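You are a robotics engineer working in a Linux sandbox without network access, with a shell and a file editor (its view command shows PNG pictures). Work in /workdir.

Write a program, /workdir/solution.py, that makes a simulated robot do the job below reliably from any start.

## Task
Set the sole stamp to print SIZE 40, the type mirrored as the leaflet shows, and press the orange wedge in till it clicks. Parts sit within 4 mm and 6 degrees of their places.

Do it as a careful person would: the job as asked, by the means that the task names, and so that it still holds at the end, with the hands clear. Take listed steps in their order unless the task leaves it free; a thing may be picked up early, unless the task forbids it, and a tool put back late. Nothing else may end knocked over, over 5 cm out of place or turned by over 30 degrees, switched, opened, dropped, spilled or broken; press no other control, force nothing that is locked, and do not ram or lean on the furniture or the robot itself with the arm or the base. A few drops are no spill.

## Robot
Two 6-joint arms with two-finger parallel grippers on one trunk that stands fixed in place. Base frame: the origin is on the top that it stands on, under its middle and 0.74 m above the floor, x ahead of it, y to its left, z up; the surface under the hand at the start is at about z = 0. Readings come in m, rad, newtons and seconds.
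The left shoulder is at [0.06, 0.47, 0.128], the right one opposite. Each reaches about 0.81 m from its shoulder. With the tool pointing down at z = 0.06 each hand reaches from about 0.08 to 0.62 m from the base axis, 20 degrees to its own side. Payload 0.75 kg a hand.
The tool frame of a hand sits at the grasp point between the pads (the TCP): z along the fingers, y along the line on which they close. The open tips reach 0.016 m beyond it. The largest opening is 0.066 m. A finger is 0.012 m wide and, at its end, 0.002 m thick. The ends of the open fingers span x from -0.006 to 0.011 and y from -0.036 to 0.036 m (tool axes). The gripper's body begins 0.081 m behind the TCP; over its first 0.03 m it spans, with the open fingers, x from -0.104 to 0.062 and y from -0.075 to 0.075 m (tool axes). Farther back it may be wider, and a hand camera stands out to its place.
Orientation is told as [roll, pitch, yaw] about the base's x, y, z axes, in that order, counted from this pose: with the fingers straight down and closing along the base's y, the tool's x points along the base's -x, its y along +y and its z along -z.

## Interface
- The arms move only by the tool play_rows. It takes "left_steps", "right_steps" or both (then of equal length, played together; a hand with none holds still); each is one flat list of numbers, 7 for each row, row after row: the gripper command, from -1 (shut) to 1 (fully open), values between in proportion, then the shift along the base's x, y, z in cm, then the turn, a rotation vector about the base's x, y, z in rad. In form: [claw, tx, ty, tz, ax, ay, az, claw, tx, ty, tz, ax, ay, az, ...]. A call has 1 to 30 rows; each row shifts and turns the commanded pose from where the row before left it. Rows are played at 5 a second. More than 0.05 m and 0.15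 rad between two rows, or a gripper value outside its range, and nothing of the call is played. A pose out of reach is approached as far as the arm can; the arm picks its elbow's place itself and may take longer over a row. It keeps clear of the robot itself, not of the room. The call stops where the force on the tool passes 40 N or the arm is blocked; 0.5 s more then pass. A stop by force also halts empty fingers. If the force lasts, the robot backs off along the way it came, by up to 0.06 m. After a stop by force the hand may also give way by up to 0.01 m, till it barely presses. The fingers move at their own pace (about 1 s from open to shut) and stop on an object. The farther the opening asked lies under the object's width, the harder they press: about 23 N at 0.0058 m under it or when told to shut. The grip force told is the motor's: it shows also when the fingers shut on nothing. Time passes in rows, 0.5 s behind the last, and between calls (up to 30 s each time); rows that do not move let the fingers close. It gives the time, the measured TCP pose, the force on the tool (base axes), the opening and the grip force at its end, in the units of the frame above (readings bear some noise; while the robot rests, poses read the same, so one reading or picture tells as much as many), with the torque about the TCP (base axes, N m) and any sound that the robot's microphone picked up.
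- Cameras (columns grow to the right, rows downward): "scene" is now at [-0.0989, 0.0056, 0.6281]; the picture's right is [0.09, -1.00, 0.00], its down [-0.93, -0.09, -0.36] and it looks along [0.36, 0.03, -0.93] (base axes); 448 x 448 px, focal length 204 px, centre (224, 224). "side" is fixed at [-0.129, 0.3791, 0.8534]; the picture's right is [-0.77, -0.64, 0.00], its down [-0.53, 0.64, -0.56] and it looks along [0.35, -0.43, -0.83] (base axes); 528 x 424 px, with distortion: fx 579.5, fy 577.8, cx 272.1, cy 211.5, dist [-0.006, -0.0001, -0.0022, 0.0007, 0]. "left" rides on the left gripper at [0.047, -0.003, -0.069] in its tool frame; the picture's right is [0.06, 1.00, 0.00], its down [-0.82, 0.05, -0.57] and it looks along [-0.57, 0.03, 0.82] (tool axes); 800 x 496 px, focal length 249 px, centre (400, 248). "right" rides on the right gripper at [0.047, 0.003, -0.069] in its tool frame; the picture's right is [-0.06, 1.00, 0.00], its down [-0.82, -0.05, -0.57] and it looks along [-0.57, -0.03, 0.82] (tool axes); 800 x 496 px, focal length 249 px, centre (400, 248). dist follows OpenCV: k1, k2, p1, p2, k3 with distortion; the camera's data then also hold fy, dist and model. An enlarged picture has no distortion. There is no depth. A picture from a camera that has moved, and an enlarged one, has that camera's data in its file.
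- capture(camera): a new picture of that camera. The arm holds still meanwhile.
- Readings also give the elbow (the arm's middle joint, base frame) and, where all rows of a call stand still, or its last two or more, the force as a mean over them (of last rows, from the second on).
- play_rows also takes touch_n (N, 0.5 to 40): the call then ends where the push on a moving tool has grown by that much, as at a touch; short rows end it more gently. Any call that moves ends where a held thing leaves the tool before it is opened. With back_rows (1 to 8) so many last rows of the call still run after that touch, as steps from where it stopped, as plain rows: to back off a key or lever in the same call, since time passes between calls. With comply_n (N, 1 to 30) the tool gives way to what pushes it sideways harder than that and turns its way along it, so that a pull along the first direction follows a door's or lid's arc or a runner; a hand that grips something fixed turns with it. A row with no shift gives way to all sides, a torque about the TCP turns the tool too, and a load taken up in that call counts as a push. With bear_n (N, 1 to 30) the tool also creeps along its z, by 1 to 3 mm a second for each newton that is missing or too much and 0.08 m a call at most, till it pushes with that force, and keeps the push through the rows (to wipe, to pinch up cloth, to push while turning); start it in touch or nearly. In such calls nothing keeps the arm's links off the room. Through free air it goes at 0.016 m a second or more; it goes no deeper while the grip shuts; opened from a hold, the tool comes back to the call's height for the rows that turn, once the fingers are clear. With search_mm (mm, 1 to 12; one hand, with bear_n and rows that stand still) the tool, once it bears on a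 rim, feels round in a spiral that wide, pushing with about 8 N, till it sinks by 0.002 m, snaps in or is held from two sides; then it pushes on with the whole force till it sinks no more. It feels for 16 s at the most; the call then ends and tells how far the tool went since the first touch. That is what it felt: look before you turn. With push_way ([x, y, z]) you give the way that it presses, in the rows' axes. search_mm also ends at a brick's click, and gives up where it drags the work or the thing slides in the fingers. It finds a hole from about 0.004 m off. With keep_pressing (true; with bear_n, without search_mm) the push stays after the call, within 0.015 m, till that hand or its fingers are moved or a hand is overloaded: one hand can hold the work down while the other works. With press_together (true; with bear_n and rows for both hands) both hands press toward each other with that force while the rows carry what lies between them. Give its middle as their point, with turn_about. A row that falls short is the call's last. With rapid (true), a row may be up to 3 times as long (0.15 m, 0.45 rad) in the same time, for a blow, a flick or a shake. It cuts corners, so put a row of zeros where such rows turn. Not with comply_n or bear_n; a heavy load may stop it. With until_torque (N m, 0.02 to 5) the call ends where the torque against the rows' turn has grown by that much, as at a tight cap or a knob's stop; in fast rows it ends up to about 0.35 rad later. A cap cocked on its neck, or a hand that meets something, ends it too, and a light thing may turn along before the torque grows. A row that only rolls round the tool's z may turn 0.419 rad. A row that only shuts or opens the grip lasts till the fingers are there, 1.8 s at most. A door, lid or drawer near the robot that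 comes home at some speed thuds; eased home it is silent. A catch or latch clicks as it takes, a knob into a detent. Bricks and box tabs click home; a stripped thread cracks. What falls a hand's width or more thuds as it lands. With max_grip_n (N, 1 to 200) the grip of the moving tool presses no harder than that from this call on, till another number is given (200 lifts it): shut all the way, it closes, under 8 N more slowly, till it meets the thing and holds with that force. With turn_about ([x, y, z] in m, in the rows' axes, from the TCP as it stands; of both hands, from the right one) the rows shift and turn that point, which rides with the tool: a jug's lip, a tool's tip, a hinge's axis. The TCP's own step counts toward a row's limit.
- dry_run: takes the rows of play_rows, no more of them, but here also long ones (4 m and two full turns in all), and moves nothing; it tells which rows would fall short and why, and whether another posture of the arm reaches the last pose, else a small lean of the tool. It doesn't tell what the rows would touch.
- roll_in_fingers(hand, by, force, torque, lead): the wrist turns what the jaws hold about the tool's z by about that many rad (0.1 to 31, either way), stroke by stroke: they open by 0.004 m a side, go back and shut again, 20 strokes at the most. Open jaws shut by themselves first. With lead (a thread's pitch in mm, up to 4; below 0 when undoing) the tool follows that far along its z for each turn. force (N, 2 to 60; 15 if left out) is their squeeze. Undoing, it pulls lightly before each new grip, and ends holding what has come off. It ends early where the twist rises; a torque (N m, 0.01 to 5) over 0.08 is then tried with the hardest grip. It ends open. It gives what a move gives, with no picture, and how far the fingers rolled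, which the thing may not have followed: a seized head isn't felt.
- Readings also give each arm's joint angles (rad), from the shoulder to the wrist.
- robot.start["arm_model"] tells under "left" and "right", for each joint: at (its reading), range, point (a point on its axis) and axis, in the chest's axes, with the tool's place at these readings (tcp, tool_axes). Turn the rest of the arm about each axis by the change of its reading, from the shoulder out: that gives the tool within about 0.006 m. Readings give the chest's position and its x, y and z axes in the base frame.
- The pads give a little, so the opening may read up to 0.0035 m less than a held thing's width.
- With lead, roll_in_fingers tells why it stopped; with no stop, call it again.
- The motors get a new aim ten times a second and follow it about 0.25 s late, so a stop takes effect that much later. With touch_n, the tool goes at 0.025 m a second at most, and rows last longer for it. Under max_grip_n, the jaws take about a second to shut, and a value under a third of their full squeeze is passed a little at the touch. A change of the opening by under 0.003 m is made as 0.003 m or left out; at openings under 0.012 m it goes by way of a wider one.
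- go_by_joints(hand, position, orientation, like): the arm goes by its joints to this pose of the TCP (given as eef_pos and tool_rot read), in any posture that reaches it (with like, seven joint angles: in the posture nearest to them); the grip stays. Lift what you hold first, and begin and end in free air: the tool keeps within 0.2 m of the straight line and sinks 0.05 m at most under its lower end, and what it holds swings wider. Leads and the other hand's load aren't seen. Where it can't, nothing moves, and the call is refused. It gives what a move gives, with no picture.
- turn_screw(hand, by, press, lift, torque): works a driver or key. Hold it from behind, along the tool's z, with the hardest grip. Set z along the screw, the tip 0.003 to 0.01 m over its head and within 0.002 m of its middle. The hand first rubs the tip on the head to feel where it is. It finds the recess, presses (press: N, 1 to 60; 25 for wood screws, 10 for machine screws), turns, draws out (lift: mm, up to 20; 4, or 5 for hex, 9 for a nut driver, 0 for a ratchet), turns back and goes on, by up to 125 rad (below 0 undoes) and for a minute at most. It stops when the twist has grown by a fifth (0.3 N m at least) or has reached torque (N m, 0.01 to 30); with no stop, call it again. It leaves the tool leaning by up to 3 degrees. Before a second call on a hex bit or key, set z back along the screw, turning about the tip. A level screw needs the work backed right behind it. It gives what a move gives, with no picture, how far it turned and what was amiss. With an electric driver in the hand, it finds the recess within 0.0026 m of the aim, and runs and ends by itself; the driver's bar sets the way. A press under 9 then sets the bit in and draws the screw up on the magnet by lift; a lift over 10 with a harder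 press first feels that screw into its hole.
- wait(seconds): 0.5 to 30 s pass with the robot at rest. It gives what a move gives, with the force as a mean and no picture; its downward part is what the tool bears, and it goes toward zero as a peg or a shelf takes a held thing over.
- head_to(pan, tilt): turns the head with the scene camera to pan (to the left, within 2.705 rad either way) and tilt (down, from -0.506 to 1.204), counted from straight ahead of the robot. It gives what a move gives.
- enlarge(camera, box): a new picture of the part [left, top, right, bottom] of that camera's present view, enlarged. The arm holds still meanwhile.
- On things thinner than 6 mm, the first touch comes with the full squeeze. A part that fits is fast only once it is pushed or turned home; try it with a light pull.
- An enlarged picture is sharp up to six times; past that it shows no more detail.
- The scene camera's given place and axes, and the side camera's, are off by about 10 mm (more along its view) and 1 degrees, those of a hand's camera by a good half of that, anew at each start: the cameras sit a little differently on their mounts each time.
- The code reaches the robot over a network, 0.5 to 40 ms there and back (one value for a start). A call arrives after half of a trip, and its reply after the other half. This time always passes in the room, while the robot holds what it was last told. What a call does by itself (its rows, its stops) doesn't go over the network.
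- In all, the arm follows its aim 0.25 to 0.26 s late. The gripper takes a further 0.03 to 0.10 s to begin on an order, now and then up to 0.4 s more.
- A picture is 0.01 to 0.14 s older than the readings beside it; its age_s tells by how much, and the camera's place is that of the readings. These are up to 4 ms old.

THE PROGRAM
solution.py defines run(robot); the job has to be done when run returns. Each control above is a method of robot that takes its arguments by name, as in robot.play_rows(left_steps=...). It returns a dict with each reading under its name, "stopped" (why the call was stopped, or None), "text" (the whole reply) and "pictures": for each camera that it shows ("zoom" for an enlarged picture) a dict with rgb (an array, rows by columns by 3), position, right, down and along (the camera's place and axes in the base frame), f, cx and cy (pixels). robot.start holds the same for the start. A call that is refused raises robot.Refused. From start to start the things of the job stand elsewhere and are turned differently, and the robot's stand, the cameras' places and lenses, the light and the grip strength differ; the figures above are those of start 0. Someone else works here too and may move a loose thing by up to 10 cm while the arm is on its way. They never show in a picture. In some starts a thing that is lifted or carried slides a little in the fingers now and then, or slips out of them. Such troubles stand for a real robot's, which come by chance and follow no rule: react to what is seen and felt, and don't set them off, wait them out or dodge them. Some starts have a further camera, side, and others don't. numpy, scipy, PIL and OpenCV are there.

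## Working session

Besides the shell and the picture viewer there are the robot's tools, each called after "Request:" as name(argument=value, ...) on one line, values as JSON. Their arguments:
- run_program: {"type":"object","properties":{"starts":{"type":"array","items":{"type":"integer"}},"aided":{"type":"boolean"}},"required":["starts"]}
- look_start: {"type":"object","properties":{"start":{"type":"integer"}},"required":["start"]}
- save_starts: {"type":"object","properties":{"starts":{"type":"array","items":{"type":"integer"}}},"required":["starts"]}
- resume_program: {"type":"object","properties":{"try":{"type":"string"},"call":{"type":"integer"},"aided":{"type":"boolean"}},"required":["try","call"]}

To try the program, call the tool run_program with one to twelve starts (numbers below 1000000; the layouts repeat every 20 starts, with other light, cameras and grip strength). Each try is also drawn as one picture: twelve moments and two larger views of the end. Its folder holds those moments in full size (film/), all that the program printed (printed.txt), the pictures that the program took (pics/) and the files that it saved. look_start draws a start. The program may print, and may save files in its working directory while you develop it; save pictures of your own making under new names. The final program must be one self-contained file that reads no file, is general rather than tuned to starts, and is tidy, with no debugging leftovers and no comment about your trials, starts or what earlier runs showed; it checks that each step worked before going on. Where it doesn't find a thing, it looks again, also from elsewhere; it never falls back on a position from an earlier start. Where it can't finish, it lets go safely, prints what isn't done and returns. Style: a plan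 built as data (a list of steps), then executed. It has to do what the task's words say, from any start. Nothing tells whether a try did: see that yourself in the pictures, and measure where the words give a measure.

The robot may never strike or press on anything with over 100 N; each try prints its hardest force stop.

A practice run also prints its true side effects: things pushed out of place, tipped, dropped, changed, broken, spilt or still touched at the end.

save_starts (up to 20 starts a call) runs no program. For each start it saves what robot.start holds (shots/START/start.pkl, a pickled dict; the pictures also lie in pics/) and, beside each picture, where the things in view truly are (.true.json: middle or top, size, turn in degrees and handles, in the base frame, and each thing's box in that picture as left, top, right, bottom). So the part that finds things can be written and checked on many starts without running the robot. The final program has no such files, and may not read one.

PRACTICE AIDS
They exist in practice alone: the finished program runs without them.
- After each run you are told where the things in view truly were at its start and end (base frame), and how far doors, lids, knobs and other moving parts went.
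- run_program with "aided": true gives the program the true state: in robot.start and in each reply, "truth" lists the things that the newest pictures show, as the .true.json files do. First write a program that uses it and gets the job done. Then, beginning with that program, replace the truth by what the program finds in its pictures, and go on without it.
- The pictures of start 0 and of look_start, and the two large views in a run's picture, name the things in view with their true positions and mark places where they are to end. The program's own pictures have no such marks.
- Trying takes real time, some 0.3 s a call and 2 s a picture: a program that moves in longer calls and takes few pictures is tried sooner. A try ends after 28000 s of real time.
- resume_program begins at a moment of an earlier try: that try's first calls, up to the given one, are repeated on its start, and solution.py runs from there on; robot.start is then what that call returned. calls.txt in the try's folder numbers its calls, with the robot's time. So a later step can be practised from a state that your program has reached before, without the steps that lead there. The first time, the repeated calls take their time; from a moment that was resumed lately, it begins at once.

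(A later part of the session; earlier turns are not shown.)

```bash
cd /workdir && cat src/g_world.py src/h_planner.py
```

```text
# ---------------------------------------------------------------- what is where

@dataclass(eq=False)
class Thing:
    model: object
    T: np.ndarray

    def move_to(self, T):
        self.T = T


def on_table(model, T):
    return level_pose(*T[:2, 3], model.height, heading(T))


class Piece(Thing):
    """A loose block with all the readings that it may have; model and T are those of the likeliest."""

    def __init__(self, readings):
        super().__init__(readings[0].part, readings[0].T)
        self.readings, self.looks = readings, 0

    def move_to(self, T):
        motion = T @ inv(self.T)
        for reading in self.readings:
            reading.T = motion @ reading.T
        self.T = T

    def score(self, part):
        return max((reading.score for reading in self.readings if reading.part is part), default=-1.0)

    def lead(self):
        """By how much its name beats any other."""
        return self.score(self.model) - max(self.score(part) for part in PARTS.values() if part is not self.model)

    def take_name(self, part):
        best = max((reading for reading in self.readings if reading.part is part), key=lambda reading: reading.score)
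        self.model, self.T = part, best.T

    def reread(self, readings):
        """Take new readings, marking down those that the earlier ones spoke against."""
        best = max(old.score for old in self.readings)
        for new in readings:
            earlier = [old.score for old in self.readings if old.part is new.part and alike(new.part, old.T, new.T)]
            new.score += 0.6 * max(max(earlier, default=0) - best, -0.3)
        self.readings = readings
        self.take_name(max(readings, key=lambda reading: reading.score).part)


class World:
    CLEAR_LEAD = 0.15

    def __init__(self):
        self.holder = self.leaflet = None
        self.boards, self.pieces = [], []
        self.doubt = 30 * MM

    def floor(self, points):
        """The heights of the table, the boards or the holder under these points."""
        heights = np.zeros(len(points))
        for thing in (self.holder, *self.boards):
            local = apply(inv(thing.T), points)[:, :2]
            for solid in thing.model.solids:
                over = np.all((local > solid.low[:2]) & (local < solid.high[:2]), axis=1)
                heights = np.maximum(heights, over * (thing.model.height + solid.high[2]))
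        return heights

    def obstacles(self, without=None):
        tall = [(solid, np.eye(4)) for solid in ROBOT] + [(solid, self.leaflet.T) for solid in LEAFLET.solids]
        return Obstacles([Placed(TABLE, np.eye(4))]
                         + [Placed(solid, T, 12 * MM + self.doubt) for solid, T in tall]
                         + [Placed(solid, thing.T) for thing in (self.holder, *self.boards, *self.pieces)
                            if thing is not without for solid in thing.model.solids])

    def covers(self, thing):
        """The bodies near a thing that may hide parts of it."""
        near = [(piece.model, piece.T, 0.3 * MM) for piece in self.pieces
                if piece is not thing and norm(piece.T[:3, 3] - thing.T[:3, 3]) < 0.13]
        if isinstance(thing.model, Part):
            near += [(solid, other.T, -0.8 * MM) for other in (self.holder, *self.boards)
                     if norm(other.T[:3, 3] - thing.T[:3, 3]) < 0.16 for solid in other.model.solids[:6]]
        return near

    def in_holder(self, piece):
        return inv(self.holder.T) @ piece.T

    def in_slot(self):
        return [piece for piece in self.pieces if lowest(piece.model, self.in_holder(piece)) < -3 * MM
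                and np.all(np.abs(self.in_holder(piece)[:2, 3]) < HOLDER.slot[:2])]

    def move_holder(self, T):
        """The holder takes along what stands in its slot."""
        riders = [(piece, self.in_holder(piece)) for piece in self.in_slot()]
        self.holder.T = T
        for piece, relative in riders:
            piece.move_to(self.holder.T @ relative)

    def name_pieces(self):
        """Share out the names so that no two pieces bear the same."""
        parts = list(PARTS.values())
        scores = np.array([[piece.score(part) for part in parts] for piece in self.pieces]).reshape(-1, len(parts))
        for row, column in zip(*linear_sum_assignment(scores, maximize=True)):
            if scores[row, column] > -1:
                self.pieces[row].take_name(parts[column])

    def piece(self, name):
        named = [piece for piece in self.pieces if piece.model.name == name]
        return max(named, key=lambda piece: piece.score(piece.model), default=None)

    def sure_of(self, piece):
        """Whether no reading comes near that would have the piece handled otherwise."""
        taken = [other.model for other in self.pieces if other is not piece and other.lead() > self.CLEAR_LEAD]
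        spins = [np.eye(4)] if upward(piece.T)[2] else [np.eye(4), pose(rot(Z * np.pi))]
        rivals = [reading.score for reading in piece.readings
                  if reading.part not in taken + [piece.model] or reading.part is piece.model
                  and not any(alike(piece.model, piece.T @ spin, reading.T) for spin in spins)]
        return piece.score(piece.model) - max(rivals, default=-1) > self.CLEAR_LEAD


# ---------------------------------------------------------------- calibration

@dataclass
class Sighting:
    """A fit of a landmark, or of the fingers if thing is None, made with the camera assumed to be there."""

    viewer: object
    q: np.ndarray
    thing: Thing
    camera: np.ndarray
    T: np.ndarray
    weights: np.ndarray


class Calibration:
    """Finds the errors of the arms and the cameras, and the landmarks' places, that suit all sightings."""

    def __init__(self):
        self.sightings = []

    def add(self, viewer, thing, shot, fit):
        sway = np.vstack([np.cross(np.eye(3), fit.T[:3, 3] - shot.eye).T, np.eye(3)])
        wobble = 0.004 if thing is not None and viewer.q is not None else 0.0005
        floor = np.diag(np.r_[[0.4 * MM if thing else 0.15 * MM] * 3, [0.002] * 3] ** 2)
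        weights = np.linalg.inv(np.linalg.cholesky(fit.covariance + wobble ** 2 * sway @ sway.T + floor))
        self.sightings.append(Sighting(viewer, viewer.q, thing, shot.camera, fit.T, weights))

    def solve(self):
        """Update all errors and places; gives the worst sighting's misfit, in units of its own spread."""
        viewers = list(dict.fromkeys(seen.viewer for seen in self.sightings))
        things = list(dict.fromkeys(seen.thing for seen in self.sightings if seen.thing))
        blocks = [viewer.errors for viewer in viewers] + [(*thing.T[:2, 3], heading(thing.T)) for thing in things]
        cuts = np.cumsum([len(values) for values in blocks])[:-1]

        def unpack(x):
            values = np.split(x, cuts)
            places = [level_pose(*place[:2], thing.model.height, place[2])
                      for thing, place in zip(things, values[len(viewers):])]
            return dict(zip(viewers, values)), dict(zip(things, places))

        def misfits(x):
            errors, places = unpack(x)
            rows = []
            for seen in self.sightings:
                own = errors[seen.viewer]
                T = places[seen.thing] if seen.thing else seen.viewer.tool(seen.q, own)
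                rows.append(seen.weights @ difference(seen.camera @ inv(seen.viewer.camera(seen.q, own)) @ T, seen.T))
            return np.concatenate(rows + [errors[viewer] / viewer.ERROR_SPREAD for viewer in viewers])

        solution = least_squares(misfits, np.concatenate(blocks), method="lm", ftol=1e-3)
        errors, places = unpack(solution.x)
        for viewer in viewers:
            viewer.errors = errors[viewer]
        for thing in things:
            thing.T = places[thing]
        return np.linalg.norm(solution.fun[:6 * len(self.sightings)].reshape(-1, 6), axis=1).max()


# ---------------------------------------------------------------- planning grips and ways

CRUISE = 62 * MM
LEAST_ROOM, GOOD_ROOM = 1.5 * MM, 5 * MM
ENTRY_GAP, SEAT_LIFT, PAD_GIVE = 4 * MM, 1.5 * MM, 1.5 * MM


@dataclass
class Grip:
    """A way to hold a part. Its cost counts against the room that it leaves, in the same unit."""

    arm: Arm
    hold: np.ndarray
    width: float
    opening: float
    cost: float
    new_up: np.ndarray
    target: np.ndarray = None
    into_slot: bool = False


def raised(T, load=None, height=CRUISE):
    """A tool pose lifted till the fingertips and their load are at least this high."""
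    low = apply(T, FINGERTIP)[2] if load is None else lowest(load[0], T @ inv(load[1]))
    return shifted(T, Z * max(height - low, 0))


def hand_bodies(arm, q, gap, lift=0.0):
    fore, T = arm.frames(q + arm.misreading(q, arm.errors))
    swept = [(solid, F, 0.0) for solid, F in finger_solids(T, gap)] + [(solid, T, 5 * MM) for solid in HAND_BODY]
    return [Placed(FOREARM, fore, 5 * MM)] + [
        Placed(solid, F, margin, shifted(F, lift * Z) if lift else None) for solid, F, margin in swept]


def room(arm, obstacles, T, gaps, load=None, spare=0.05):
    """The room that a hand has at T and on its way up from there; below zero if it cannot be there."""
    above = raised(T, load)
    q = arm.joints(T, spare)
    if q is None or arm.joints(above, spare / 2) is None:
        return -1.0
    least = GOOD_ROOM
    for gap in gaps:
        least = obstacles.clearance(hand_bodies(arm, q, gap, above[2, 3] - T[2, 3]), least)
    return least


def route(arm, obstacles, goal, load=None):
    """Joint readings that lead up from where the arm is, over everything, and down to the goal."""
    def clear(q):
        bodies = hand_bodies(arm, q, arm.gap)
        if load:
            bodies.append(Placed(load[0], arm.tool(q) @ inv(load[1])))
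        return obstacles.clearance(bodies, 8 * MM) >= 8 * MM or min(norm(q - ends[0]), norm(q - ends[1])) < 0.05

    home = arm.joints(arm.home)
    for detour, height in itertools.product(range(4), CRUISE + np.array([0, 0.015, 0.04, 0.08, 0.14])):
        top = raised(goal, load, height)
        up, down = arm.line(arm.T, raised(arm.T, load, height), 12 * MM), arm.line(top, goal, 12 * MM)
        if up is None or down is None or arm.joints(top, -0.04) is None:
            continue
        start, end = ends = up[-1], arm.joints(top, -0.04)
        vias = ([], [np.r_[start[:3], end[3:]]], [np.r_[end[:3], start[3:]]],
                [np.r_[home[:5], start[5]], np.r_[home[:5], end[5]]])[detour]
        over = [q for a, b in itertools.pairwise([start, *vias, end]) for q in arm.swing(a, b)]
        if all(map(clear, over)):
            return up + over + down
    raise Trouble(f"no free way for the {arm.side} arm")


def hold_at(up, closing, pitch, tip):
    """The tool's pose in a part's frame, its fingertips at tip and pitched about the closing line."""
    R = rot(closing * pitch) @ np.column_stack([np.cross(up, closing), closing, -up])
    return pose(R, tip - R @ FINGERTIP)


def quarters_to_stand(up):
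    return int(round(1 - up[2]))


def place_of(name):
    """Where the middle of a part belongs along the slot when the row is tight."""
    before = sum(PARTS[other].size[0] for other in ROW[:ROW.index(name)])
    return before + PARTS[name].size[0] / 2 - HOLDER.slot[0]


def free_span(world, piece):
    """The stretch of the slot that is left for a piece behind those that come before it."""
    earlier = ROW[:ROW.index(piece.model.name)]
    low, high = -HOLDER.slot[0], HOLDER.slot[0]
    for other in world.in_slot():
        along = apply(world.in_holder(other), other.model.corners)[:, 0]
        if other.model.name in earlier:
            low = max(low, along.mean() + other.model.size[0] / 2)
        elif other is not piece:
            high = min(high, along.min())
    return low, high


class Planner:
    """Finds the next grip for one piece: straight into the slot, or first to a better place or side."""

    def __init__(self, world, arms, piece):
        self.world, self.arms, self.piece, self.part = world, arms, piece, piece.model
        self.obstacles = world.obstacles(without=piece)
        self.least = LEAST_ROOM
        self.seats = list(self.slot_grips())

    def next_grip(self):
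        for self.least, moves in itertools.product((LEAST_ROOM, -1 * MM), range(1, 5)):
            grip = self.first_of(moves, self.piece.T, self.least)
            if grip:
                return grip
        raise Trouble(f"no way to grip the {self.part.name}")

    def first_of(self, moves, T, least):
        """The first of so many grips that bring the part from T into the slot."""
        up = upward(T)
        if moves == 1:
            return self.best(self.seats, T, least) if up[2] > 0 else None
        groups = [[grip for grip in group if quarters_to_stand(grip.new_up) <= moves - 2]
                  for group in self.moving_grips(up)]
        grips = sorted(filter(None, (self.best(group, T, least) for group in groups)), key=lambda grip: grip.cost)
        tries = itertools.islice(self.set_downs(grips, T, moves == 2), 150 if moves == 2 else 8)
        return next((grip for grip in tries if self.first_of(moves - 1, grip.target, 0.6 * GOOD_ROOM)), None)

    def best(self, grips, T, least):
        """The grip that suits a part at T best, with the lack of room added to its cost."""
        chosen = None
        for grip in sorted(grips, key=lambda grip: grip.cost):
            if chosen and grip.cost >= chosen.cost:
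                break
            free = room(grip.arm, self.obstacles, T @ grip.hold, (grip.opening, grip.width), (self.part, grip.hold))
            if free >= least and (chosen is None or grip.cost + GOOD_ROOM - free < chosen.cost):
                chosen = replace(grip, cost=grip.cost + GOOD_ROOM - free)
        return chosen

    def with_openings(self, arm, hold, cost, new_up):
        width = abs(hold[:3, 1]) @ self.part.size
        return [Grip(arm, hold, width, width + 2 * beside, cost + extra, new_up)
                for beside, extra in ((7 * MM, 0), (4 * MM, 1.5 * MM))]

    def slot_grips(self):
        """All grips by which the upright part can be lowered into the slot and slid against its neighbour."""
        size = self.part.size
        low, high = free_span(self.world, self.piece)
        depth = min(size[2] - HOLDER.slot[2] - 3 * MM, 10 * MM)
        for arm, spin, sign, pitch in itertools.product(
                self.arms, (0, np.pi)[:1 + self.part.two_way], (1, -1), np.array([0, 10, -10, 20, -20, 30, -30])):
            seat = self.world.holder.T @ level_pose(low + size[0] / 2, 0, size[2] / 2 - HOLDER.slot[2], spin)
            entry = shifted(seat, self.world.holder.T[:3, 0] * np.clip(high - low - size[0], 0, ENTRY_GAP))
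            for aside in np.arange(0, size[0] / 2 - 0.4 * MM, 1 * MM):
                hold = hold_at(Z, sign * Y, pitch * DEG, np.array([aside * np.cos(spin), 0, size[2] / 2 - depth]))
                if room(arm, self.obstacles, shifted(seat, SEAT_LIFT * Z) @ hold, [size[1] - 2 * PAD_GIVE]) < 1 * MM:
                    continue
                if room(arm, self.obstacles, entry @ hold, [size[1] + 8 * MM], (self.part, hold)) > 0:
                    cost = abs(pitch) / 10 * MM + 0.2 * aside + strain(arm, entry @ hold)
                    yield from (replace(grip, target=seat, into_slot=True)
                                for grip in self.with_openings(arm, hold, cost, Z))
                break

    def moving_grips(self, up):
        """Groups of like grips that carry the part as it lies or give it a quarter turn toward standing."""
        high = abs(up) @ self.part.size
        sides = [sign * axis for axis in np.eye(3) if not axis @ up for sign in (1, -1)]
        for arm, closing in itertools.product(self.arms, sides):
            ahead = np.cross(up, closing)
            long = abs(ahead) @ self.part.size
            middle = self.part.taper / 2 * Z * (1 - abs(up))
            for pitch in (0, 15, -15, 30, -30, 38, 44, -46, -52):
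                new_up = up if abs(pitch) <= 30 else -np.sign(pitch) * ahead
                if new_up is up:
                    depth = min(10 * MM, high - 4.5 * MM)
                    tips = [(depth, 0, 0), (max(depth - 4 * MM, 4 * MM), 0, 2 * MM),
                            (depth, long / 2 - 5 * MM, 1 * MM), (depth, 5 * MM - long / 2, 1 * MM)]
                elif quarters_to_stand(new_up) < quarters_to_stand(up):
                    depth, out = min(high / 2, high - 7 * MM), (new_up @ ahead) * max(long / 2 - 8 * MM, 0)
                    tips = [(depth, 0, 0), (depth, out, 0.5 * MM), (max(depth - 3 * MM, 3 * MM), out, 1.5 * MM)]
                else:
                    continue
                awkward = abs(pitch) / 15 * MM if new_up is up else (pitch != 38) * 0.7 * MM
                yield [grip for depth, aside, cost in tips for grip in self.with_openings(
                    arm, hold_at(up, closing, pitch * DEG, up * (high / 2 - depth) + ahead * aside
                                 + (aside == 0) * middle * abs(ahead)), cost + awkward + 2 * MM * abs(closing[2]), new_up)]

    def spots(self, T):
        """Level places with free space round them, those near T and the slot first."""
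        places = np.mgrid[0.08:0.5:0.012, -0.42:0.42:0.012, 0:1].reshape(3, -1).T
        places[:, 2] = self.world.floor(places)
        fine = places[:, 2] <= BOARD.height
        for way in (rot(Z * a) @ X for a in np.arange(0, 360, 30) * DEG):
            fine &= self.world.floor(places + 0.024 * way) == places[:, 2]
            fine &= self.world.floor(places + 0.04 * way) <= BOARD.height
        for other in self.world.pieces:
            fine &= (np.linalg.norm(places[:, :2] - other.T[:2, 3], axis=1) > 0.05) | (other is self.piece)
        places = places[fine]
        costs = sum(weight * np.linalg.norm(places[:, :2] - near[:2, 3], axis=1)
                    for weight, near in ((1, T), (0.5, self.world.holder.T)))
        kept = []
        for place in places[np.argsort(costs)]:
            if all(norm(place - other) > 0.03 for other in kept):
                kept.append(place)
                yield place

    def set_downs(self, grips, T, last):
        """The grips, each with a pose on a free spot to which it can bring the part."""
        inserters = {grip.arm for grip in self.seats} if last else self.arms
        for place in self.spots(T) if grips else ():
            if not any(norm(place[:2] - arm.shoulder[:2]) < 0.63 for arm in inserters):
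                continue
            for yaw in np.array([0, 30, -30, 60, -60, 90, -90, 120, -120, 150, -150, 180]) * DEG:
                for grip in grips:
                    R = rot(Z * yaw) @ turn_onto(T[:3, :3] @ grip.new_up, Z) @ T[:3, :3]
                    target = pose(R, place + Z * (abs(grip.new_up) @ self.part.size) / 2)
                    if self.can_set_down(grip, target):
                        yield replace(grip, target=target)
                        break

    def can_set_down(self, grip, target):
        free = room(grip.arm, self.obstacles, target @ grip.hold, [grip.opening], (self.part, grip.hold), 0.12)
        tip_height = lowest(FINGERS[1][0], target @ grip.hold) - lowest(self.part, target)
        return free >= min(0.8 * GOOD_ROOM, tip_height - 0.1 * MM) > 0 and (
            self.obstacles.clearance([Placed(self.part, shifted(target, 5 * MM * Z))]) > 4 * MM)


def strain(arm, T):
    """A cost for postures near full stretch, in which the arm places its tool less well."""
    return max(0.9 - arm.nominal_joints(T)[2], 0) * 3 * MM


def viewpoint(arm, obstacles, point, bearing, elevation, distance):
    """The tool pose from which the hand's camera sees a point from that side, if the arm can go there."""
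    toward = rot(Z * bearing) @ X
    eye = point + distance * (np.cos(elevation) * toward + np.sin(elevation) * Z)
    for pitch in np.array([0, -20, 15]) * DEG:
        R = rot(Z * (bearing + np.pi)) @ FINGERS_DOWN @ turn(1, pitch)
        T = raised(pose(R, eye - R @ arm.nominal_mount[:3, 3]))
        if room(arm, obstacles, T, [arm.WIDEST], spare=0.12) >= GOOD_ROOM:
            return T
    return None
```

```bash
cd /workdir && cat src/i_looking.py src/j_job.py
```

```text
# ---------------------------------------------------------------- looking

WORK_MIDDLE = np.array([0.36, 0, 0])
WIDE_VIEW, NEAR_VIEW = 0.62, 0.21
FINGER_VIEW_GAP = 43 * MM


class Observer:
    """Keeps the picture of the world up to date, moving the arms to look where that is needed."""

    def __init__(self, robot):
        self.robot = robot
        self.arms = [Arm(robot, side) for side in ("left", "right")]
        self.world = World()
        self.head = None

    def park(self, arm):
        if norm(difference(arm.T, arm.home)) > 0.15:
            home = arm.swing(arm.q, arm.joints(arm.home))
            arm.follow(route(arm, self.world.obstacles(), arm.home) if self.world.leaflet else home)

    def travel(self, arm, goal, piece=None, hold=None):
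        for other in self.arms:
            if other is not arm:
                self.park(other)
        arm.follow(route(arm, self.world.obstacles(without=piece), goal, piece and (piece.model, hold)))

    def overview(self):
        """A wide shot with the arms out of the way, and the fits of the leaflet, holders and boards in it."""
        for arm in self.arms:
            self.park(arm)
        self.head = self.head or Head(self.robot)
        shot = self.head.look(WORK_MIDDLE, WIDE_VIEW)
        leaflet, masks = find_leaflet(shot), hues(shot)
        if leaflet.support < 0.6:
            raise Trouble("the leaflet is not in view")
        beside = ~shot.silhouette(LEAFLET.solids, leaflet.T)
        return (shot, leaflet, find_slabs(shot, HOLDER, masks["grey"] & beside, (0.17, 0.07))[:1],
                find_slabs(shot, BOARD, masks["brown"] & beside, (0.18, 0.17)))

    def calibrate(self):
        """Look at the fingers, the holder and the boards from several sides to learn the robot's errors."""
        world, calibration = self.world, Calibration()
        shot, leaflet, holders, boards = self.overview()
        if not holders:
            raise Trouble("the holder is not in view")
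        world.leaflet, world.holder = Thing(LEAFLET, on_table(LEAFLET, leaflet.T)), Thing(HOLDER, holders[0].T)
        world.boards = [Thing(BOARD, fit.T) for fit in boards]
        for thing, fit in zip((world.holder, *world.boards), holders + boards):
            calibration.add(self.head, thing, shot, fit)
        calibration.solve()
        for arm in self.arms:
            self.sight_fingers(arm, calibration)
            nearest = sorted(world.boards, key=lambda board: norm(board.T[:3, 3] - arm.shoulder))[:1]
            views = [(thing, T) for thing in (*nearest, world.holder) for T in self.views_round(arm, thing)]
            if sum(self.sight_landmark(arm, thing, T, calibration) for thing, T in views) < 3:
                raise Trouble(f"the {arm.side} camera saw too few landmarks")
        world.doubt = 0.0

    def sight_fingers(self, arm, calibration):
        arm.open_to(FINGER_VIEW_GAP)
        shot = arm.look(apply(arm.T, 6 * MM * Z), 3.0)
        shot.covers = []
        fit = locate(shot, Fingers(arm.gap), arm.T, stiffness(0.012, 1.5 * DEG), 0.015, zoom=0.12, keep=5)
        arm.opening = arm.WIDEST
        if fit.support < 0.5:
            raise Trouble(f"the {arm.side} fingers were not made out")
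        calibration.add(arm, None, shot, fit)
        calibration.solve()

    def views_round(self, arm, thing):
        """Up to three tool poses, far apart in their roll, from which to look at a landmark."""
        obstacles = self.world.obstacles()
        views = [viewpoint(arm, obstacles, thing.T[:3, 3], bearing, 68 * DEG, 0.24)
                 for bearing in np.arange(0, 360, 20) * DEG]
        views = sorted((T for T in views if T is not None), key=lambda T: arm.joints(T)[5])
        views = [T for T in views if abs(arm.joints(T)[5]) < 2.3]
        views = [views[k] for k in sorted({0, len(views) // 2, len(views) - 1})] if views else []
        return views if thing is self.world.holder else views[::2][::-1]

    def sight_landmark(self, arm, thing, T, calibration):
        self.travel(arm, T)
        shot = arm.look(thing.T[:3, 3], 1.7)
        fit = locate(shot, thing.model, thing.T, stiffness(0.03, 4 * DEG), 0.04, 6 * DEG, 0.08, keep=4)
        if fit.support < 0.55 or fit.seen < 0.5:
            return False
        calibration.add(arm, thing, shot, fit)
        if calibration.solve() > 8:
            raise Trouble("the views of the landmarks disagree")
        return True

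    def survey(self):
        """Bring the landmarks up to date, forget the pieces that have gone and read the new ones."""
        world = self.world
        shot, leaflet, holders, boards = self.overview()
        world.leaflet.T = on_table(LEAFLET, leaflet.T)
        for fit in holders:
            if norm(difference(on_table(HOLDER, fit.T), world.holder.T) * (1, 1, 0, 0, 0, 0.1)) > 4 * MM:
                world.move_holder(on_table(HOLDER, fit.T))
        for board in world.boards:
            for fit in sorted(boards, key=lambda fit: norm(fit.T[:2, 3] - board.T[:2, 3]))[:1]:
                if 4 * MM < norm(fit.T[:2, 3] - board.T[:2, 3]) < 0.15:
                    board.T = on_table(BOARD, fit.T)
        masks = piece_masks(shot, WORK_MIDDLE)
        world.pieces = [piece for piece in world.pieces if seems_there(shot, masks, piece)]
        points = np.array([point for _, _, point in self.blobs(shot, 0)]).reshape(-1, 3)
        while len(points):
            first = points[np.argmin(points[:, 1])]
            near = np.abs(points - first - (0, 0.09, 0))[:, 1] < 0.1
            near &= points[:, 0] < points[near, 0].min() + 0.22
            self.scan(self.head.look((points[near].min(axis=0) + points[near].max(axis=0)) / 2, NEAR_VIEW))
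            points = points[~near]

    def blobs(self, shot, border):
        """The kind, votes and place of each blob that no known thing accounts for, as the reading goes on."""
        world = self.world
        middle = shot.on_level(shot.size / 2, 0)
        masks = piece_masks(shot, middle)
        masks["brass"] &= ~shot.silhouette([HOLDER.strip], world.holder.T, 2 * MM)
        masks["grey"] = specks(masks["grey"] & ~shot.silhouette(HOLDER.solids, world.holder.T, 3 * MM),
                               (45 * MM * shot.scale_at(middle)) ** 2)
        screens = [(solid, world.leaflet.T, 0.01) for solid in LEAFLET.solids]
        for kind, mask in masks.items():
            passed = np.zeros(mask.shape, np.uint8)
            while kind == "brass" or not world.piece(KINDS[kind][0].name):
                known = np.zeros_like(mask)
                for piece in world.pieces:
                    known |= shot.silhouette([piece.model], piece.T, 2 * MM)
                point = thickest(shot, mask & ~known & (passed == 0))
                if point is None:
                    break
                pixel, scale = shot.project(point), shot.scale_at(point)
                cv2.circle(passed, [int(v) for v in pixel], int(11 * MM * scale) + 1, 1, -1)
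                if (-0.1 < point[0] < 0.6 and abs(point[1]) < 0.58 and shot.inside(pixel, border * scale)
                        and shot.shows(point[None], screens)[0]):
                    yield kind, np.where(known, 0, 2 * mask - 1).astype(np.float32), point

    def scan(self, shot):
        """Add the pieces that a shot shows and that are not known yet."""
        for kind, votes, point in self.blobs(shot, 18 * MM):
            others = self.world.covers(Thing(KINDS[kind][0], pose(p=point)))
            readings = read_blob(shot, kind, votes, point, self.world.floor, others)
            if readings and readings[0].score > (0.6 if kind == "grey" else 0.35):
                self.world.pieces.append(Piece(readings))
        self.world.name_pieces()

    def search(self, name):
        """Look over the table, with the head's camera and then with the hands', till a part shows up."""
        self.survey()
        places = [np.array([x, y, 0]) for y in (0.1, -0.1, 0.3, -0.3, 0.5, -0.5) for x in (0.36, 0.14)]
        for place in places:
            if not self.world.piece(name):
                self.scan(self.head.look(place, NEAR_VIEW))
        for place, bearings in itertools.product(places, ((0, 60, -60, 120), (180, -120, 90, -90))):
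            view = None if self.world.piece(name) else self.find_view(place, np.array(bearings) * DEG, 65 * DEG, 0.25)
            if view:
                self.travel(*view)
                self.scan(view[0].look(place, 1.5))
        if not self.world.piece(name):
            raise Trouble(f"the {name} is nowhere to be seen")

    def find_view(self, point, bearings, elevation, distance):
        """An arm and a tool pose from which its camera sees a point from the first bearing that can be had."""
        obstacles = self.world.obstacles()
        for bearing, arm in itertools.product(bearings, sorted(self.arms, key=lambda arm: norm(arm.shoulder - point))):
            T = viewpoint(arm, obstacles, point, bearing, elevation, distance)
            if T is not None:
                return arm, T
        return None

    def inspect(self, piece):
        """Take a close look at a doubtful piece; a type that lies is looked in the face."""
        lying = not upward(piece.T)[2]
        face = np.arctan2(piece.T[1, 2], piece.T[0, 2]) if lying else heading(piece.T)
        bearings = face + (np.array([0, 25, -25, 50, -50, 180, 140, -140, 90, -90]) + 20 * piece.looks) * DEG
        piece.looks += 1
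        elevation, distance = (48 * DEG, 0.17) if lying and len(piece.model.strokes) else (62 * DEG, 0.15)
        view = self.find_view(piece.T[:3, 3], bearings, elevation, distance)
        if view:
            view[0].opening = Arm.WIDEST
            self.travel(*view)
            self.examine(view[0], piece)

    def refit_holder(self, shot, load=()):
        """Take the holder's pose as this shot has it, so that what the hand does next agrees with the shot."""
        holder = self.world.holder
        fit = locate(shot, HOLDER, holder.T, stiffness((0.01, 0.01, 3 * MM), (0.5 * DEG, 0.5 * DEG, 3 * DEG)),
                     0.012, 0, 0, self.world.covers(holder) + list(load))
        if fit.support < 0.5:
            raise Trouble("the holder is not where it was")
        self.world.move_holder(fit.T)

    def examine(self, arm, piece):
        """Read a piece, and refit its neighbours, from where the hand is."""
        world, kind = self.world, kind_of(piece.model)
        at_holder = world.floor(piece.T[None, :3, 3])[0] > BOARD.height
        shot = arm.look(piece.T[:3, 3], 1.8 if at_holder else 2.5)
        if at_holder:
            self.refit_holder(shot)
        others, prior = world.covers(piece), rest_prior(12 * DEG if lean(piece.T) > 5 * DEG else 1.5 * DEG)
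        fit = locate(shot, piece.model, piece.T, prior, 6 * MM if at_holder else 12 * MM, 8 * DEG, 0, others)
        readings = read_box(shot, kind, piece.model.size, fit.T, prior, others) if fit.support > 0.3 else []
        if not readings or readings[0].score < 0.5:
            votes = 2 * piece_masks(shot, piece.T[:3, 3])[kind].astype(np.float32) - 1
            for solid, T, _ in others:
                votes[shot.silhouette([solid], T) & isinstance(solid, Part)] = 0
            readings += read_blob(shot, kind, votes, piece.T[:3, 3], world.floor, others)
        if max((reading.score for reading in readings), default=0) < 0.35:
            world.pieces.remove(piece)
            raise Trouble(f"the {piece.model.name} is not where it was")
        piece.reread(readings)
        for other in world.pieces:
            if other is not piece and norm(other.T[:3, 3] - piece.T[:3, 3]) < 0.06:
                fit = refine(shot, other.model, other.T, rest_prior(), (14, 9, 5, 3, 2), world.covers(other))
                if fit.support > 0.6 and fit.seen > 0.35:
                    other.move_to(fit.T)
        self.scan(shot)

    def refit_load(self, shot, arm, piece, hold):
        """The hold as a shot shows it; a piece can slide and swivel only between the pads."""
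        axes = np.kron(np.eye(2), arm.T[:3, :3].T)
        prior = stiffness((4 * MM, 0.6 * MM, 3 * MM), (1 * DEG, 8 * DEG, 1 * DEG)) @ axes
        best = Fit(arm.T @ inv(hold))
        for swivel in np.array([0, 15, -15, 30, -30, 50, -50]) * DEG:
            pivot = arm.T @ pose(p=FINGERTIP)
            start = pivot @ pose(turn(1, swivel)) @ inv(pivot) @ arm.T @ inv(hold)
            best = max(best, locate(shot, piece.model, start, prior, 6 * MM, 0, 0), key=lambda fit: fit.support)
            if best.support > 0.65:
                break
        if best.support < 0.4:
            raise Trouble(f"the {piece.model.name} was not made out between the fingers")
        return inv(best.T) @ arm.T


# ---------------------------------------------------------------- the job

class Job(Observer):
    def __init__(self, robot):
        super().__init__(robot)
        self.carried = None
        self.clicked = False

    def find(self, name):
        """The piece of this name, after as many close looks as it takes to be sure of it."""
        for _ in range(8):
            if not self.world.piece(name):
                self.search(name)
            piece = self.world.piece(name)
            if self.world.sure_of(piece) or piece.looks >= 3:
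                break
            self.inspect(piece)
        return piece

    def seated(self, name, slack=7 * MM):
        """Whether a part stands on the slot's floor, the right way round, no farther along than this."""
        piece = self.world.piece(name)
        if not piece:
            return False
        relative, part = self.world.in_holder(piece), piece.model
        x, y, z = relative[:3, 3] - (place_of(name), 0, part.size[2] / 2 - HOLDER.slot[2])
        return (alike(part, relative, np.eye(4), 5 * DEG) and -2.5 * MM < x < slack and abs(y) < 2.5 * MM
                and -3 * MM < z < (11 * MM if name == "wedge" else 3 * MM))

    def set_part(self, name):
        for _ in range(10):
            piece = self.find(name)
            if self.seated(name):
                return
            grip = Planner(self.world, self.arms, piece).next_grip()
            if self.approach(piece, grip):
                self.pick_up(piece, grip)
                (self.insert if grip.into_slot else self.set_down)(piece, grip)
        raise Trouble(f"the {name} does not get into its place")

    def approach(self, piece, grip):
        """Hover over a piece and read it again; tells whether the grip still suits it."""
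        arm, part, before = grip.arm, piece.model, piece.T
        load = (part, grip.hold)

        def free():
            return room(arm, self.world.obstacles(without=piece), piece.T @ grip.hold, [grip.opening], load, 0.0)

        planned = free()
        arm.opening = grip.opening
        self.travel(arm, raised(piece.T @ grip.hold))
        self.examine(arm, piece)
        change = difference(piece.T, before)
        return (piece.model is part and norm(change[:3]) < 15 * MM and norm(change[3:]) < 20 * DEG
                and free() > min(planned, LEAST_ROOM) - 0.7 * MM)

    def pick_up(self, piece, grip):
        arm, goal = grip.arm, piece.T @ grip.hold
        top = apply(piece.T, piece.model.corners)[:, 2].max()
        arm.settle(raised(goal, height=top + 7 * MM), upward=3 * MM)
        arm.glide(goal, 4 * MM, free=False)
        if arm.miss(goal)[2] > 6 * MM:
            raise Trouble(f"the fingers met something on their way down to the {piece.model.name}")
        arm.settle(goal, 1.5 * MM, tries=2)
        inside = inv(arm.T) @ piece.T
        closing = inside[:3, :3] @ grip.hold[:3, 1]
        hold = inv(pose(turn_onto(closing, Y) @ inside[:3, :3], inside[:3, 3] * (1, 0, 1)))
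        arm.open_to(0.0)
        self.carried = (arm, piece, hold)
        self.check_hold(grip)
        arm.glide(raised(goal, (piece.model, hold)))
        self.check_hold(grip)

    def check_hold(self, grip):
        if not -4.5 * MM < grip.arm.gap - grip.width < 2 * MM:
            raise Trouble(f"the fingers stand {grip.arm.gap / MM:.0f} mm apart instead of {grip.width / MM:.0f}")

    def look_at_load(self, zoom):
        """Refit the carried piece in a new shot; gives the shot and the hold."""
        arm, piece, hold = self.carried
        shot = arm.look(apply(arm.T @ inv(hold), (0, 0, 0)), zoom)
        hold = self.refit_load(shot, arm, piece, hold)
        self.carried = (arm, piece, hold)
        piece.move_to(arm.T @ inv(hold))
        return shot, hold

    def release(self, opening, resting):
        """Open the fingers, leaving the piece at that pose, and draw the hand up."""
        arm, piece, _ = self.carried
        arm.open_to(opening)
        self.carried = None
        piece.move_to(resting)
        arm.glide(raised(arm.T, height=CRUISE + 8 * MM))

    def set_down(self, piece, grip):
        arm, _, hold = self.carried
        self.travel(arm, raised(grip.target @ hold, (piece.model, hold)), piece, hold)
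        self.check_hold(grip)
        _, hold = self.look_at_load(2.5)
        goal = grip.target @ hold
        if room(arm, self.world.obstacles(without=piece), goal, [arm.gap], spare=-0.03) < 0:
            raise Trouble(f"the {piece.model.name} has slid too far in the fingers")
        arm.settle(shifted(goal, 8 * MM * Z), 3 * MM, 2 * MM)
        arm.glide(shifted(goal, -2 * MM * Z), 3 * MM, free=False)
        piece.looks = 0
        self.release(grip.opening, shifted(grip.target, arm.miss(goal)[:3] * (1, 1, 0)))

    def insert(self, piece, grip):
        world, (arm, _, hold), size = self.world, self.carried, piece.model.size
        low, high = free_span(world, piece)
        entry = low + size[0] / 2 + np.clip((high - low - size[0]) / 2, 0, ENTRY_GAP)
        spin = np.pi * round(heading(inv(world.holder.T) @ grip.target) / np.pi)

        def slot_pose(x, foot):
            """The piece's pose with its middle at x and its foot so high over the slot's mouth."""
            return world.holder.T @ level_pose(x, 0, foot + size[2] / 2, spin)

        self.travel(arm, raised(slot_pose(entry, 0) @ hold, (piece.model, hold)), piece, hold)
        for _ in range(2):
            self.check_hold(grip)
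            shot, hold = self.look_at_load(1.6)
            self.refit_holder(shot)
            arm.settle(slot_pose(entry, 5 * MM) @ hold, 0.8 * MM, 2.5 * MM, 4)
        down = SEAT_LIFT - HOLDER.slot[2]
        goal = slot_pose(entry, down) @ hold
        if room(arm, world.obstacles(without=piece), goal, [arm.gap], spare=-0.03) < -1 * MM:
            raise Trouble(f"the {piece.model.name} has slid too far in the fingers")
        arm.glide(goal, 3 * MM, free=False)
        if arm.miss(goal)[2] > 6 * MM and piece.model.name != "wedge":
            raise Trouble(f"the {piece.model.name} did not enter the slot")
        if piece.model.name != "wedge":
            arm.settle(goal, 3 * MM, tries=2)
            arm.glide(slot_pose(place_of(piece.model.name) - 2 * MM, down) @ hold, 2 * MM, free=False)
        x = apply(inv(world.holder.T) @ arm.T @ inv(hold), (0, 0, 0))[0]
        self.release(size[1] + 10 * MM, slot_pose(max(x, place_of(piece.model.name)), -HOLDER.slot[2]))
        self.examine(arm, piece)
```

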